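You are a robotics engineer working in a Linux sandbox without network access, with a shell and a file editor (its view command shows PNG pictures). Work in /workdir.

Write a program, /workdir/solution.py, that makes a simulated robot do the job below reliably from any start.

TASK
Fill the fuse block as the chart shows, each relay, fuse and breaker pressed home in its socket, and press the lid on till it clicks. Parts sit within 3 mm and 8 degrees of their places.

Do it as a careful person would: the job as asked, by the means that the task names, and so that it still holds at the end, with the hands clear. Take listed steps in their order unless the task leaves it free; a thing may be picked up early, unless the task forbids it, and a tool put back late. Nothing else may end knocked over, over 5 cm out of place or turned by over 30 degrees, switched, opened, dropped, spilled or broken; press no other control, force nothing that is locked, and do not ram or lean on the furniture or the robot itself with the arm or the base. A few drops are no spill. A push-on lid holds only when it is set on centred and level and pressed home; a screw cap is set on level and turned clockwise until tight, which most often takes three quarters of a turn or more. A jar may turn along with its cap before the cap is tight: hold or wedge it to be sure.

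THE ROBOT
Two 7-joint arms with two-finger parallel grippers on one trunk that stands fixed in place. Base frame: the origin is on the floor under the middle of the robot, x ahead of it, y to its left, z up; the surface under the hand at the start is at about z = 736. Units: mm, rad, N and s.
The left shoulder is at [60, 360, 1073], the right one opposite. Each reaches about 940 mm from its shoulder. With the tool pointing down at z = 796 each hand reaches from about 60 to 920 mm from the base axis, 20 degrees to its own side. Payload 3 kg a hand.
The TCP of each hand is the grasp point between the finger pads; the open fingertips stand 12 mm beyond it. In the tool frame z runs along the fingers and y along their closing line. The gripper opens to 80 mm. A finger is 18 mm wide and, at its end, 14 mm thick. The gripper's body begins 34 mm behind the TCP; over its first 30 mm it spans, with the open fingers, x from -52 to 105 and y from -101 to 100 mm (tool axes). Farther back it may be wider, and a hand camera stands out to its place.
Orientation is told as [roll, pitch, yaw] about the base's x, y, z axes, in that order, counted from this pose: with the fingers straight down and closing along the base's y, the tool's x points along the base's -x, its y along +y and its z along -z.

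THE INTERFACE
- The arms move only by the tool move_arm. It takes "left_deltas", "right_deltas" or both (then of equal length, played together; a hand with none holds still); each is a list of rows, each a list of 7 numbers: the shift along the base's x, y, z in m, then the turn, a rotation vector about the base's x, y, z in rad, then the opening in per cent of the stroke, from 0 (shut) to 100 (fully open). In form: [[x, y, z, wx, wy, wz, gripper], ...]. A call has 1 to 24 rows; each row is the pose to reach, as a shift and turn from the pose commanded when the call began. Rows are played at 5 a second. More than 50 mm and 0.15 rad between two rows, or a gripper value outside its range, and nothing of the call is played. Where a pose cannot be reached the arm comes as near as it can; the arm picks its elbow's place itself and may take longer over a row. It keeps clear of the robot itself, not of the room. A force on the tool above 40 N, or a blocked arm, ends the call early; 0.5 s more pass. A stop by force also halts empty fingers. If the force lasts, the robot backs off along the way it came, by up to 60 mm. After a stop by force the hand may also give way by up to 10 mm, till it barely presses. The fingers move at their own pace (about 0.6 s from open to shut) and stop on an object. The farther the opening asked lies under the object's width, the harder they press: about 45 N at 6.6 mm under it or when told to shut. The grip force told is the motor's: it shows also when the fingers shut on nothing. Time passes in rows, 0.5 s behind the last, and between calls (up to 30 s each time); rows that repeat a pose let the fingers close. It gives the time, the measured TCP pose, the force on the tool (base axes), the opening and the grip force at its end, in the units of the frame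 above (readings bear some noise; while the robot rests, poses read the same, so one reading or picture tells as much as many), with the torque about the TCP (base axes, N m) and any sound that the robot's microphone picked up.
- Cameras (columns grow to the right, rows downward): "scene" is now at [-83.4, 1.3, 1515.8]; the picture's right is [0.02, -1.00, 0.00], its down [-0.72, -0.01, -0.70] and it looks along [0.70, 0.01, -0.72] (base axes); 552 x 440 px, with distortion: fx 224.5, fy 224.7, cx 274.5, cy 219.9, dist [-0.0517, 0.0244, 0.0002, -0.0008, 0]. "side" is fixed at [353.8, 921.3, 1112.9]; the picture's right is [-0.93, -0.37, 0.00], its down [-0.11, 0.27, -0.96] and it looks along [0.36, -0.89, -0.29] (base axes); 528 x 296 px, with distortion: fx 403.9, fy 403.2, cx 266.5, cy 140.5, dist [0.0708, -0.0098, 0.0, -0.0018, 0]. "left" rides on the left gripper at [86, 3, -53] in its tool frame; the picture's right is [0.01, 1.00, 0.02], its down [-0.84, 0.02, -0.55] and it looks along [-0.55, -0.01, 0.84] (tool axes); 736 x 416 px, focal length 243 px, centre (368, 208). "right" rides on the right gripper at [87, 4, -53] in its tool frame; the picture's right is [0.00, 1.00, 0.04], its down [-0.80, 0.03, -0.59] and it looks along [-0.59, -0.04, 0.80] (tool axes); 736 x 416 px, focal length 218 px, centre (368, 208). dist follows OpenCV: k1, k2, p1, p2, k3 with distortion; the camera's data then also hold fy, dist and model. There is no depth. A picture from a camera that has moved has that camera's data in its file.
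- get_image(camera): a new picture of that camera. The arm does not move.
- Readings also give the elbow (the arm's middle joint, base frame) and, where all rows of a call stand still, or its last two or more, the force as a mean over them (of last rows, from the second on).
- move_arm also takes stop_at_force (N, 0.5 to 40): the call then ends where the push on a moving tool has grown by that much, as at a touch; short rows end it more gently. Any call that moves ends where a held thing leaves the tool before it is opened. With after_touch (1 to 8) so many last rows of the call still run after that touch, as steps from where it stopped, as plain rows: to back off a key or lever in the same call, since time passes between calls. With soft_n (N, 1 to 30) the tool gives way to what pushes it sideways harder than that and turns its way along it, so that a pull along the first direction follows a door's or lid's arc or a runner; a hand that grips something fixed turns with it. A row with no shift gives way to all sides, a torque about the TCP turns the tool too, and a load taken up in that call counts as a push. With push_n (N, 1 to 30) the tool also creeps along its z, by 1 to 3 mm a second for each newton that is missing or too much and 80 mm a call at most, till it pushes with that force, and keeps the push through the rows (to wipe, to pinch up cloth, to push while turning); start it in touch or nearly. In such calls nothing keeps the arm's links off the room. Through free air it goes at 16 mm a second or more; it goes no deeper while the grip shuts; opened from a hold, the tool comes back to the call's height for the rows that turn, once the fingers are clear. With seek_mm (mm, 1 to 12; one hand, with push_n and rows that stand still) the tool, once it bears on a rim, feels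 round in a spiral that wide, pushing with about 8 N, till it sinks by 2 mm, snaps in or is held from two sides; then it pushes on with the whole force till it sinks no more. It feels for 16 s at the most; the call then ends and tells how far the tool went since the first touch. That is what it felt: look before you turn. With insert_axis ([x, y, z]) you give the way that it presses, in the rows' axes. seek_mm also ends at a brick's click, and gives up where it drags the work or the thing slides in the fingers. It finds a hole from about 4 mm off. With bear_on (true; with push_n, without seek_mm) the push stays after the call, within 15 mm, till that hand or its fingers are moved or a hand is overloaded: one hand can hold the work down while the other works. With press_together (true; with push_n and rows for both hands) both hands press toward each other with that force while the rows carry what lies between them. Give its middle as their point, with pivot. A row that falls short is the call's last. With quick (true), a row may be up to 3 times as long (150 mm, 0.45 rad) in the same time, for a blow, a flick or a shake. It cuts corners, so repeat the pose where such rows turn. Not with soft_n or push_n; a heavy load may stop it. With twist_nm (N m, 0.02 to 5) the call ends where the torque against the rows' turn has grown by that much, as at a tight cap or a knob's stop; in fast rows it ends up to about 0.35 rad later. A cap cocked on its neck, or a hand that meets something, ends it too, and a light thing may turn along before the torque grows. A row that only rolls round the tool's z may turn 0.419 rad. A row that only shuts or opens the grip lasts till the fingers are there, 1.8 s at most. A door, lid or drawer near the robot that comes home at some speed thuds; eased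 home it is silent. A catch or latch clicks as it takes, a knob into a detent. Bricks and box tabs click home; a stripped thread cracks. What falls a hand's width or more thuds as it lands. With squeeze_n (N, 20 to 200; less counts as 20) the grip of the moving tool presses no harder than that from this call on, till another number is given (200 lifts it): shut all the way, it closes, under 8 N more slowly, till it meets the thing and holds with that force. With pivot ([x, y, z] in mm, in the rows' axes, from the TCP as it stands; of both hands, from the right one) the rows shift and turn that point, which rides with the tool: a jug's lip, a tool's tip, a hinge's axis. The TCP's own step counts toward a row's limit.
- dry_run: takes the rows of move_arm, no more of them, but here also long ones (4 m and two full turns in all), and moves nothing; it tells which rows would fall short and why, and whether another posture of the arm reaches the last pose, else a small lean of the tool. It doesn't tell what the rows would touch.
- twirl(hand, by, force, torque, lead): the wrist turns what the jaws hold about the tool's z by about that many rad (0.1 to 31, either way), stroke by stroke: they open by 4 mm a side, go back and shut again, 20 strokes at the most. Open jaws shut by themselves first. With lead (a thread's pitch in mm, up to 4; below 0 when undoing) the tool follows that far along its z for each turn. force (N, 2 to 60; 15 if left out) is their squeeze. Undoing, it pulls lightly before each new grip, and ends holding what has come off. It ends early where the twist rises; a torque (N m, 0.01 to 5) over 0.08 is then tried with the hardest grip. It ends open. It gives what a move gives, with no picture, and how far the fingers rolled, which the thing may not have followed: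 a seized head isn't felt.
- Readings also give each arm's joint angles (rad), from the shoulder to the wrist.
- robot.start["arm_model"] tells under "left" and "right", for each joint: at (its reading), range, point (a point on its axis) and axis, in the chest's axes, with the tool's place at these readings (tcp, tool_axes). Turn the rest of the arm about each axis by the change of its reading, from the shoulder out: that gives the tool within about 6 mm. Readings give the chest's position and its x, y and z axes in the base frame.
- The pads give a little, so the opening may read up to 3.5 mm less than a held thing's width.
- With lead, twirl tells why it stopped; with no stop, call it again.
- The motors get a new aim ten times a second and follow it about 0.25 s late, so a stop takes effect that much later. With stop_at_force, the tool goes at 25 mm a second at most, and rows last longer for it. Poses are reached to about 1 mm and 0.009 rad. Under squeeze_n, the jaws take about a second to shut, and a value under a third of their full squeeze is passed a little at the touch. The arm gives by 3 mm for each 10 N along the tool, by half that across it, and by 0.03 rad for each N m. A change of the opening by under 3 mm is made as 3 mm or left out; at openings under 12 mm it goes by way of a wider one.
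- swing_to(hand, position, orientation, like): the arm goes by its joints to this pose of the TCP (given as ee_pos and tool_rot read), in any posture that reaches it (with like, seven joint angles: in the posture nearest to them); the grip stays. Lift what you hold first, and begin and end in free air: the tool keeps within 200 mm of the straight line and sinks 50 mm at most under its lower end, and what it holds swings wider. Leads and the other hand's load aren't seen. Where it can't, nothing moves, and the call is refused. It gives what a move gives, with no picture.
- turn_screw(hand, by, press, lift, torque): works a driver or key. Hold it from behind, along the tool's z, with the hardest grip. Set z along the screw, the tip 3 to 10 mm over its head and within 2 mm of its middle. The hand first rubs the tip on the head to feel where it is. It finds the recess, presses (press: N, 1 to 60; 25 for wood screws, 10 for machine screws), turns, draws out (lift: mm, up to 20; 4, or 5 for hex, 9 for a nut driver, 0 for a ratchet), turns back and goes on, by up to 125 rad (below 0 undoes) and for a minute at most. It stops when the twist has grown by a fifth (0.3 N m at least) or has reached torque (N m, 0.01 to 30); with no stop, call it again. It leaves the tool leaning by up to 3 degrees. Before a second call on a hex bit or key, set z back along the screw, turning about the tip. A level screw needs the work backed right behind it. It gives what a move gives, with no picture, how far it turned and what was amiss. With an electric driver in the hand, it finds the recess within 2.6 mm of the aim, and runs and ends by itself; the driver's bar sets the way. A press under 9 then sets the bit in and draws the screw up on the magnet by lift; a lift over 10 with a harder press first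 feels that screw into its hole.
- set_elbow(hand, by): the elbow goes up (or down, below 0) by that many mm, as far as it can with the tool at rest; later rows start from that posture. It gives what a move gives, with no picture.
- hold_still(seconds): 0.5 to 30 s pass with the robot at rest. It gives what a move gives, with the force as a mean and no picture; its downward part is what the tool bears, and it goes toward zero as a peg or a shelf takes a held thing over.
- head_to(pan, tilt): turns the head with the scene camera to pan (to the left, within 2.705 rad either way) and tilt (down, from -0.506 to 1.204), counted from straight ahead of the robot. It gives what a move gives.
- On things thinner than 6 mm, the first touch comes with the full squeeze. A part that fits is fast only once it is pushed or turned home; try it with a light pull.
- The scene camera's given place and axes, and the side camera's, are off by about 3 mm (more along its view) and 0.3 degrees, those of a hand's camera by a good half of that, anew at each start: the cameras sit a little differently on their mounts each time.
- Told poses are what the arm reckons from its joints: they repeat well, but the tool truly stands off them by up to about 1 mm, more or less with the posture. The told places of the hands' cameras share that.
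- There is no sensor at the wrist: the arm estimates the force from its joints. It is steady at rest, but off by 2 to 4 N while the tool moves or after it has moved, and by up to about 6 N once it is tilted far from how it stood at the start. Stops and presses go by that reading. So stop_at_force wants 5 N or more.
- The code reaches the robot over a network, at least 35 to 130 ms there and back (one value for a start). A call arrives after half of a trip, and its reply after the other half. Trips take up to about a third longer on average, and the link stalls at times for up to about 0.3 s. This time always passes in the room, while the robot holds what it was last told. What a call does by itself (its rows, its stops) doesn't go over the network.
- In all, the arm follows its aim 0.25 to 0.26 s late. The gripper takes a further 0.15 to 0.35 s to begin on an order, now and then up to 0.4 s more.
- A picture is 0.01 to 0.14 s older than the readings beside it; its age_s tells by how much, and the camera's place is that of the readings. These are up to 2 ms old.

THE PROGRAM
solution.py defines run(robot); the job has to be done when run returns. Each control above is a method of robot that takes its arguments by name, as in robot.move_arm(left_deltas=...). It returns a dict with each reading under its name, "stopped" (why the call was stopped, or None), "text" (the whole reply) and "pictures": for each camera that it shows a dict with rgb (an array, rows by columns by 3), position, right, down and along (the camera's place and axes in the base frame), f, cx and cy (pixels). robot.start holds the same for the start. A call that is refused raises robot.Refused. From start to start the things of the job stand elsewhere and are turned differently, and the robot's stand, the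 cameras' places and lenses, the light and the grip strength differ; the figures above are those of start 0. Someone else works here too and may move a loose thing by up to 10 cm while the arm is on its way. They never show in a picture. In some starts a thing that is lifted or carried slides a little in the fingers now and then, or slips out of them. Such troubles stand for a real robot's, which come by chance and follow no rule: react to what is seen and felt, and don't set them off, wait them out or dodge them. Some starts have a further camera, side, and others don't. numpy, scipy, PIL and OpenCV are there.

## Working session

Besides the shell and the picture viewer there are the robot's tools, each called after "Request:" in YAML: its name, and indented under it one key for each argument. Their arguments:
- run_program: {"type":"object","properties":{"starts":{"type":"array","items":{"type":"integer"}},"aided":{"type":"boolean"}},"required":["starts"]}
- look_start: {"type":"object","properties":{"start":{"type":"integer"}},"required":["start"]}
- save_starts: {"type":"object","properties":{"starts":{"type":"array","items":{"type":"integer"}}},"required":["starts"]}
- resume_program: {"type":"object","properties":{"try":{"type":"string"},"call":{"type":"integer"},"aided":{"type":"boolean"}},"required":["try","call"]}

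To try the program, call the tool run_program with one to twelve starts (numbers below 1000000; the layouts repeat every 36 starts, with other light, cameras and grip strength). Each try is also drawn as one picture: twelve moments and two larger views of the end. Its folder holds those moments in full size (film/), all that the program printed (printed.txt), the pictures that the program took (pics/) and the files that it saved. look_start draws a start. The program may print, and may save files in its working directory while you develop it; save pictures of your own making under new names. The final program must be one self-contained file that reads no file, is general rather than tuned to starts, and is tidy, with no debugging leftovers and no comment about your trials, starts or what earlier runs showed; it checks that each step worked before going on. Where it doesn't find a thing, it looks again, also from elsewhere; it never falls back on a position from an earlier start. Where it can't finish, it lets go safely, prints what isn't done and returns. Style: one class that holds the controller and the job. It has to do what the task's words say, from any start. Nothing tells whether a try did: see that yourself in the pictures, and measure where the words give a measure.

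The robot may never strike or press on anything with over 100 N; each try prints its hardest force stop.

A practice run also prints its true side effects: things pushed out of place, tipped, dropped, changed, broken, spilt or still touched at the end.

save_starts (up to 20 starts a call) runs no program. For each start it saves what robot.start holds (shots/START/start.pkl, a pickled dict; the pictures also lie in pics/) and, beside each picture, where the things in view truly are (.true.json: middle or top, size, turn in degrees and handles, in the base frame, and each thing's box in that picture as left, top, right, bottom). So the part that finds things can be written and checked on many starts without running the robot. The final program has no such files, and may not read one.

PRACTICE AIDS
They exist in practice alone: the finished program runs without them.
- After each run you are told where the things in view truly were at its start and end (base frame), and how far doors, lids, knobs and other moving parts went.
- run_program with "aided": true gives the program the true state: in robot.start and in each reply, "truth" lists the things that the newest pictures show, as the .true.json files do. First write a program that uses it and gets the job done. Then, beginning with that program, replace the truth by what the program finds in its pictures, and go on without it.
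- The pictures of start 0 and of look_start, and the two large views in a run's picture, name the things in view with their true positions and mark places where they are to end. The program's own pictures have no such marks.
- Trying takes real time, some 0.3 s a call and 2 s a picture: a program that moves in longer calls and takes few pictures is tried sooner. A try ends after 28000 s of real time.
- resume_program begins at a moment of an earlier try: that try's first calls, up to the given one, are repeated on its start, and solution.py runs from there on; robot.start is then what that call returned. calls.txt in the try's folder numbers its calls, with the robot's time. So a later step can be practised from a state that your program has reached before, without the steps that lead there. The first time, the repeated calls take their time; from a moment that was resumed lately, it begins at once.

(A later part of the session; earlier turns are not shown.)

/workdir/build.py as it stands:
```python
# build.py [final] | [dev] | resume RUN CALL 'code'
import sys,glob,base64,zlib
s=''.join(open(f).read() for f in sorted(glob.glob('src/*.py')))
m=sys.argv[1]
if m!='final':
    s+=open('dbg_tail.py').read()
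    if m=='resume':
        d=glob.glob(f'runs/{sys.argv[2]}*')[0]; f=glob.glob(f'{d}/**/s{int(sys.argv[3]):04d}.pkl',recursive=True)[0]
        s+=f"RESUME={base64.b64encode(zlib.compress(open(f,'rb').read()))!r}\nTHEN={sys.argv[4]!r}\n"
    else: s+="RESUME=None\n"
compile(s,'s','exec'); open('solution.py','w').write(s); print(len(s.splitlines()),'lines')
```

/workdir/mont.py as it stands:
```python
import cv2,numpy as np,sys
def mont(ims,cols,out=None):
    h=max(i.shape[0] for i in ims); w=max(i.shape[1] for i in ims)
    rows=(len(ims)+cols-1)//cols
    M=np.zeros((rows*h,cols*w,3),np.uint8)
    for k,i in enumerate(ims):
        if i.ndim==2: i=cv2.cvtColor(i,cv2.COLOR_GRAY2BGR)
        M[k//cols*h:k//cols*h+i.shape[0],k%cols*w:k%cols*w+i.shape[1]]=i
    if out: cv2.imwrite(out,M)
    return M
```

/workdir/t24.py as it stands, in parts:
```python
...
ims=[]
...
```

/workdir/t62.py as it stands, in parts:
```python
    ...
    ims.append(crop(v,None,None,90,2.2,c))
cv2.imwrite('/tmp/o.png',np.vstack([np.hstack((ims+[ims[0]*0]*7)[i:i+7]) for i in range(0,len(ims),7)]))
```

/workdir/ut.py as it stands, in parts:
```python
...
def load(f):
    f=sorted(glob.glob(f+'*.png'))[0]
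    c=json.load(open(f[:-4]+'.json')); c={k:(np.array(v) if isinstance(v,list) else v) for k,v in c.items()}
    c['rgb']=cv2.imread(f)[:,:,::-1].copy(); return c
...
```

Request:
run_program:
  starts: [3045,3082,3119,3159,3196,3233,3270]

```text
start 3045: the program ran to its end; ended at 1371 s after 735 calls; force stops 0; side effects: none; picture: runs/057_start3045/film.png
truly, at the start (base frame, mm): large relay middle [712.0, 364.0, 749.0], turned -26.0 degrees; large relay middle [765.0, 297.0, 749.0], turned 154.0 degrees; large relay middle [800.0, 199.0, 749.0], turned -33.0 degrees; small relay middle [418.0, 262.0, 742.0], turned 27.0 degrees; small relay middle [698.0, 243.0, 742.0], turned 165.0 degrees; small relay middle [537.0, 233.0, 742.0], turned 43.0 degrees; small relay middle [828.0, 9.0, 742.0], turned -111.0 degrees; red fuse middle [527.0, 4.0, 738.0], turned 51.0 degrees; green fuse middle [484.0, 56.0, 738.0], turned 123.0 degrees; blue fuse middle [576.0, -152.0, 738.0], turned -114.0 degrees; circuit breaker middle [480.0, 168.0, 740.0], turned -72.0 degrees; yellow fuse middle [775.0, -3.0, 738.0], turned 87.0 degrees; orange fuse middle [652.0, -266.0, 758.0], turned 9.0 degrees; green fuse middle [446.0, 18.0, 738.0], turned -93.0 degrees; circuit breaker middle [439.0, -204.0, 740.0], turned 174.0 degrees; fuse block lid middle [917.0, -223.0, 764.0], turned -13.0 degrees
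truly, at the end (base frame, mm): large relay middle [614.0, 166.0, 787.0], turned 96.0 degrees; large relay middle [660.0, 171.0, 786.0], turned -84.0 degrees; large relay middle [706.0, 176.0, 787.0], turned -84.0 degrees; small relay middle [617.0, 115.0, 788.0], turned 96.0 degrees; small relay middle [650.0, 119.0, 788.0], turned 96.0 degrees; small relay middle [682.0, 123.0, 787.0], turned 96.0 degrees; small relay middle [715.0, 126.0, 787.0], turned 96.0 degrees; red fuse middle [721.0, 70.0, 784.0], turned 96.0 degrees; green fuse middle [688.0, 66.0, 784.0], turned 96.0 degrees; blue fuse middle [656.0, 62.0, 784.0], turned 96.0 degrees; circuit breaker middle [623.0, 59.0, 787.0], turned 96.0 degrees; yellow fuse middle [726.0, 19.0, 784.0], turned 96.0 degrees; orange fuse middle [694.0, 16.0, 783.0], turned 96.0 degrees; green fuse middle [661.0, 12.0, 784.0], turned 96.0 degrees; circuit breaker middle [629.0, 8.0, 787.0], turned 96.0 degrees; fuse block lid middle [669.0, 93.0, 799.0], turned -84.0 degrees
Setback: the right hand did not get hold of the large relay.
Setback: the lid slipped out of the right hand.
The block is filled and its lid is on.

start 3082: the program ran to its end; ended at 1826 s after 940 calls; force stops 0; side effects: none; picture: runs/057_start3082/film.png
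truly, at the start (base frame, mm): large relay middle [674.0, 254.0, 753.0], turned 10.0 degrees; large relay middle [688.0, 386.0, 753.0], turned 73.0 degrees; large relay middle [582.0, -5.0, 753.0], turned -74.0 degrees; small relay middle [746.0, 265.0, 746.0], turned -71.0 degrees; small relay middle [461.0, 397.0, 746.0], turned -77.0 degrees; small relay middle [454.0, 250.0, 746.0], turned -153.0 degrees; small relay middle [542.0, 99.0, 746.0], turned -129.0 degrees; red fuse middle [493.0, 5.0, 742.0], turned -58.0 degrees; green fuse middle [513.0, 178.0, 742.0], turned 8.0 degrees; blue fuse middle [771.0, 103.0, 742.0], turned 111.0 degrees; circuit breaker middle [753.0, -303.0, 743.0], turned -75.0 degrees; yellow fuse middle [575.0, -291.0, 742.0], turned 148.0 degrees; orange fuse middle [840.0, 64.0, 742.0], turned 19.0 degrees; green fuse middle [509.0, -94.0, 742.0], turned 163.0 degrees; circuit breaker middle [805.0, 137.0, 743.0], turned 157.0 degrees; fuse block lid middle [936.0, -159.0, 768.0], turned -147.0 degrees
truly, at the end (base frame, mm): large relay middle [704.0, 198.0, 792.0], turned -82.0 degrees; large relay middle [657.0, 191.0, 791.0], turned -82.0 degrees; large relay middle [611.0, 184.0, 790.0], turned -82.0 degrees; small relay middle [616.0, 133.0, 791.0], turned 98.0 degrees; small relay middle [648.0, 138.0, 791.0], turned 98.0 degrees; small relay middle [715.0, 147.0, 791.0], turned 98.0 degrees; small relay middle [681.0, 142.0, 791.0], turned -82.0 degrees; red fuse middle [723.0, 89.0, 788.0], turned 98.0 degrees; green fuse middle [664.0, 29.0, 788.0], turned 98.0 degrees; blue fuse middle [657.0, 80.0, 788.0], turned 98.0 degrees; circuit breaker middle [631.0, 24.0, 791.0], turned 98.0 degrees; yellow fuse middle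 [730.0, 38.0, 788.0], turned 98.0 degrees; orange fuse middle [697.0, 34.0, 788.0], turned 98.0 degrees; green fuse middle [690.0, 85.0, 788.0], turned 98.0 degrees; circuit breaker middle [624.0, 75.0, 791.0], turned 98.0 degrees; fuse block lid middle [669.0, 112.0, 803.0], turned -82.0 degrees
Setback: the right hand did not get hold of the small relay.
Setback: the small relay slipped out of the right hand.
The block is filled and its lid is on.

start 3119: the program ran to its end; ended at 1554 s after 808 calls; force stops 0; side effects: none; picture: runs/057_start3119/film.png
truly, at the start (base frame, mm): large relay middle [822.0, 130.0, 761.0], turned 24.0 degrees; large relay middle [520.0, 473.0, 761.0], turned -166.0 degrees; large relay middle [879.0, 83.0, 761.0], turned 99.0 degrees; small relay middle [681.0, 205.0, 759.0], turned -89.0 degrees; small relay middle [544.0, 336.0, 754.0], turned 9.0 degrees; small relay middle [905.0, 292.0, 754.0], turned -88.0 degrees; small relay middle [794.0, 242.0, 754.0], turned -20.0 degrees; red fuse middle [567.0, 65.0, 751.0], turned -153.0 degrees; green fuse middle [490.0, 157.0, 751.0], turned 60.0 degrees; blue fuse middle [568.0, 10.0, 751.0], turned -74.0 degrees; circuit breaker middle [498.0, 46.0, 752.0], turned 5.0 degrees; yellow fuse middle [810.0, 4.0, 751.0], turned 87.0 degrees; orange fuse middle [792.0, 68.0, 751.0], turned 116.0 degrees; green fuse middle [563.0, 166.0, 751.0], turned 78.0 degrees; circuit breaker middle [432.0, -2.0, 752.0], turned -10.0 degrees; fuse block lid middle [848.0, -257.0, 775.0], turned 34.0 degrees
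truly, at the end (base frame, mm): large relay middle [736.0, 154.0, 796.0], turned -97.0 degrees; large relay middle [650.0, 166.0, 795.0], turned 83.0 degrees; large relay middle [693.0, 160.0, 795.0], turned -98.0 degrees; small relay middle [672.0, 115.0, 796.0], turned 82.0 degrees; small relay middle [702.0, 111.0, 796.0], turned 83.0 degrees; small relay middle [733.0, 107.0, 796.0], turned 83.0 degrees; small relay middle [642.0, 119.0, 796.0], turned 83.0 degrees; red fuse middle [725.0, 54.0, 793.0], turned 82.0 degrees; green fuse middle [659.0, 16.0, 793.0], turned 82.0 degrees; blue fuse middle [665.0, 62.0, 793.0], turned 82.0 degrees; circuit breaker middle [635.0, 66.0, 796.0], turned 83.0 degrees; yellow fuse middle [719.0, 7.0, 793.0], turned 82.0 degrees; green fuse middle [695.0, 59.0, 793.0], turned 82.0 degrees; circuit breaker middle [628.0, 19.0, 796.0], turned 83.0 degrees; fuse block lid middle [684.0, 88.0, 807.0], turned 82.0 degrees
The block is filled and its lid is on.

start 3159: the program ran to its end; ended at 1215 s after 645 calls; force stops 0; side effects: none; picture: runs/057_start3159/film.png
truly, at the start (base frame, mm): large relay middle [763.0, 145.0, 751.0], turned 124.0 degrees; large relay middle [483.0, 179.0, 751.0], turned -130.0 degrees; large relay middle [694.0, 248.0, 751.0], turned 175.0 degrees; small relay middle [616.0, 376.0, 745.0], turned -34.0 degrees; small relay middle [429.0, 231.0, 745.0], turned -24.0 degrees; small relay middle [536.0, -22.0, 745.0], turned 21.0 degrees; small relay middle [743.0, 335.0, 745.0], turned -5.0 degrees; red fuse middle [754.0, -245.0, 741.0], turned -173.0 degrees; green fuse middle [686.0, 110.0, 741.0], turned 106.0 degrees; blue fuse middle [508.0, -273.0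, 741.0], turned -162.0 degrees; circuit breaker middle [479.0, -399.0, 742.0], turned 164.0 degrees; yellow fuse middle [477.0, -319.0, 741.0], turned 21.0 degrees; orange fuse middle [807.0, -193.0, 741.0], turned -165.0 degrees; green fuse middle [548.0, -261.0, 741.0], turned 73.0 degrees; circuit breaker middle [536.0, -181.0, 742.0], turned -161.0 degrees; fuse block lid middle [819.0, -408.0, 764.0], turned 177.0 degrees
truly, at the end (base frame, mm): large relay middle [697.0, 22.0, 785.0], turned 96.0 degrees; large relay middle [613.0, 12.0, 785.0], turned 96.0 degrees; large relay middle [655.0, 17.0, 784.0], turned 96.0 degrees; small relay middle [616.0, -34.0, 785.0], turned 96.0 degrees; small relay middle [675.0, -27.0, 786.0], turned 96.0 degrees; small relay middle [704.0, -24.0, 785.0], turned 96.0 degrees; small relay middle [645.0, -30.0, 785.0], turned 96.0 degrees; red fuse middle [710.0, -75.0, 782.0], turned 96.0 degrees; green fuse middle [680.0, -78.0, 782.0], turned 96.0 degrees; blue fuse middle [651.0, -82.0, 782.0], turned 96.0 degrees; circuit breaker middle [621.0, -85.0, 785.0], turned 96.0 degrees; yellow fuse middle [715.0, -121.0, 782.0], turned 96.0 degrees; orange fuse middle [685.0, -125.0, 782.0], turned 96.0 degrees; green fuse middle [656.0, -128.0, 782.0], turned 96.0 degrees; circuit breaker middle [626.0, -131.0, 785.0], turned 96.0 degrees; fuse block lid middle [663.0, -54.0, 796.0], turned -84.0 degrees
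The block is filled and its lid is on.

start 3196: the program ran to its end; ended at 1427 s after 774 calls; force stops 0; side effects: none; picture: runs/057_start3196/film.png
truly, at the start (base frame, mm): large relay middle [459.0, 15.0, 761.0], turned 23.0 degrees; large relay middle [467.0, 242.0, 761.0], turned 4.0 degrees; large relay middle [463.0, -63.0, 761.0], turned 37.0 degrees; small relay middle [749.0, 62.0, 755.0], turned -147.0 degrees; small relay middle [694.0, 157.0, 755.0], turned -50.0 degrees; small relay middle [491.0, 143.0, 755.0], turned -109.0 degrees; small relay middle [498.0, 417.0, 755.0], turned 103.0 degrees; red fuse middle [629.0, -192.0, 751.0], turned 97.0 degrees; green fuse middle [469.0, 72.0, 751.0], turned 173.0 degrees; blue fuse middle [390.0, -163.0, 751.0], turned 34.0 degrees; circuit breaker middle [757.0, -100.0, 753.0], turned 134.0 degrees; yellow fuse middle [717.0, -171.0, 751.0], turned 82.0 degrees; orange fuse middle [440.0, -366.0, 751.0], turned 119.0 degrees; green fuse middle [738.0, 11.0, 751.0], turned -92.0 degrees; circuit breaker middle [515.0, -146.0, 753.0], turned -87.0 degrees; fuse block lid middle [708.0, -343.0, 776.0], turned 79.0 degrees
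truly, at the end (base frame, mm): large relay middle [594.0, 66.0, 798.0], turned 88.0 degrees; large relay middle [549.0, 68.0, 797.0], turned -92.0 degrees; large relay middle [638.0, 64.0, 797.0], turned -92.0 degrees; small relay middle [608.0, 16.0, 799.0], turned 88.0 degrees; small relay middle [639.0, 15.0, 798.0], turned 88.0 degrees; small relay middle [576.0, 18.0, 798.0], turned 88.0 degrees; small relay middle [544.0, 19.0, 798.0], turned 88.0 degrees; red fuse middle [637.0, -40.0, 795.0], turned 88.0 degrees; green fuse middle [572.0, -86.0, 795.0], turned 88.0 degrees; blue fuse middle [574.0, -37.0, 795.0], turned 88.0 degrees; circuit breaker middle [540.0, -85.0, 798.0], turned 88.0 degrees; yellow fuse middle [635.0, -89.0, 795.0], turned 88.0 degrees; orange fuse middle [604.0, -88.0, 795.0], turned 88.0 degrees; green fuse middle [606.0, -38.0, 796.0], turned 88.0 degrees; circuit breaker middle [542.0, -36.0, 798.0], turned 88.0 degrees; fuse block lid middle [591.0, -9.0, 810.0], turned 88.0 degrees
The block is filled and its lid is on.

start 3233: the program ran to its end; ended at 1572 s after 828 calls; force stops 0; side effects: none; picture: runs/057_start3233/film.png
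truly, at the start (base frame, mm): large relay middle [510.0, 209.0, 756.0], turned 150.0 degrees; large relay middle [728.0, 331.0, 756.0], turned -151.0 degrees; large relay middle [661.0, 326.0, 760.0], turned 95.0 degrees; small relay middle [709.0, 536.0, 750.0], turned -131.0 degrees; small relay middle [736.0, 404.0, 750.0], turned -38.0 degrees; small relay middle [800.0, 406.0, 750.0], turned 80.0 degrees; small relay middle [400.0, 323.0, 750.0], turned 131.0 degrees; red fuse middle [574.0, -156.0, 746.0], turned 67.0 degrees; green fuse middle [516.0, 39.0, 746.0], turned -76.0 degrees; blue fuse middle [548.0, 146.0, 746.0], turned -57.0 degrees; circuit breaker middle [469.0, -158.0, 748.0], turned -19.0 degrees; yellow fuse middle [622.0, 62.0, 746.0], turned 85.0 degrees; orange fuse middle [581.0, -228.0, 746.0], turned -35.0 degrees; green fuse middle [565.0, 76.0, 746.0], turned -11.0 degrees; circuit breaker middle [745.0, -242.0, 748.0], turned 173.0 degrees; fuse block lid middle [770.0, -53.0, 771.0], turned 93.0 degrees
truly, at the end (base frame, mm): large relay middle [669.0, 263.0, 793.0], turned -86.0 degrees; large relay middle [713.0, 266.0, 792.0], turned -86.0 degrees; large relay middle [624.0, 260.0, 792.0], turned -86.0 degrees; small relay middle [657.0, 213.0, 793.0], turned 94.0 degrees; small relay middle [719.0, 218.0, 793.0], turned 94.0 degrees; small relay middle [688.0, 216.0, 792.0], turned 94.0 degrees; small relay middle [626.0, 211.0, 793.0], turned 94.0 degrees; red fuse middle [723.0, 163.0, 790.0], turned 94.0 degrees; green fuse middle [664.0, 111.0, 790.0], turned 94.0 degrees; blue fuse middle [660.0, 159.0, 790.0], turned 94.0 degrees; circuit breaker middle [632.0, 108.0, 792.0], turned 94.0 degrees; yellow fuse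 middle [726.0, 115.0, 790.0], turned 94.0 degrees; orange fuse middle [695.0, 113.0, 790.0], turned 94.0 degrees; green fuse middle [692.0, 161.0, 789.0], turned 94.0 degrees; circuit breaker middle [629.0, 157.0, 792.0], turned 94.0 degrees; fuse block lid middle [674.0, 188.0, 804.0], turned -86.0 degrees
The block is filled and its lid is on.

start 3270: the program ran to its end; ended at 1818 s after 982 calls; force stops 0; side effects: none; picture: runs/057_start3270/film.png
truly, at the start (base frame, mm): large relay middle [645.0, 612.0, 749.0], turned 20.0 degrees; large relay middle [739.0, 541.0, 749.0], turned -25.0 degrees; large relay middle [735.0, 96.0, 749.0], turned 158.0 degrees; small relay middle [504.0, 595.0, 743.0], turned -15.0 degrees; small relay middle [734.0, 478.0, 743.0], turned 40.0 degrees; small relay middle [819.0, 249.0, 743.0], turned -164.0 degrees; small relay middle [701.0, 410.0, 743.0], turned -48.0 degrees; red fuse middle [798.0, -165.0, 739.0], turned -53.0 degrees; green fuse middle [570.0, 135.0, 739.0], turned -53.0 degrees; blue fuse middle [553.0, -113.0, 739.0], turned 170.0 degrees; circuit breaker middle [782.0, 123.0, 741.0], turned 179.0 degrees; yellow fuse middle [489.0, 153.0, 739.0], turned -68.0 degrees; orange fuse middle [865.0, 195.0, 739.0], turned -72.0 degrees; green fuse middle [565.0, -32.0, 739.0], turned -180.0 degrees; circuit breaker middle [478.0, -32.0, 741.0], turned 34.0 degrees; fuse block lid middle [827.0, -24.0, 763.0], turned -75.0 degrees
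truly, at the end (base frame, mm): large relay middle [671.0, 293.0, 784.0], turned -84.0 degrees; large relay middle [714.0, 298.0, 785.0], turned -84.0 degrees; large relay middle [628.0, 288.0, 785.0], turned -84.0 degrees; small relay middle [661.0, 244.0, 785.0], turned 96.0 degrees; small relay middle [692.0, 247.0, 786.0], turned 96.0 degrees; small relay middle [630.0, 241.0, 785.0], turned 96.0 degrees; small relay middle [722.0, 251.0, 785.0], turned 96.0 degrees; red fuse middle [728.0, 197.0, 782.0], turned 96.0 degrees; green fuse middle [697.0, 194.0, 782.0], turned 96.0 degrees; blue fuse middle [667.0, 191.0, 782.0], turned 96.0 degrees; circuit breaker middle [641.0, 140.0, 785.0], turned 96.0 degrees; yellow fuse middle [733.0, 150.0, 782.0], turned 96.0 degrees; orange fuse middle [702.0, 147.0, 782.0], turned 96.0 degrees; green fuse middle [672.0, 144.0, 782.0], turned 96.0 degrees; circuit breaker middle [636.0, 188.0, 785.0], turned 96.0 degrees; fuse block lid middle [679.0, 220.0, 796.0], turned -84.0 degrees
The block is filled and its lid is on.
```

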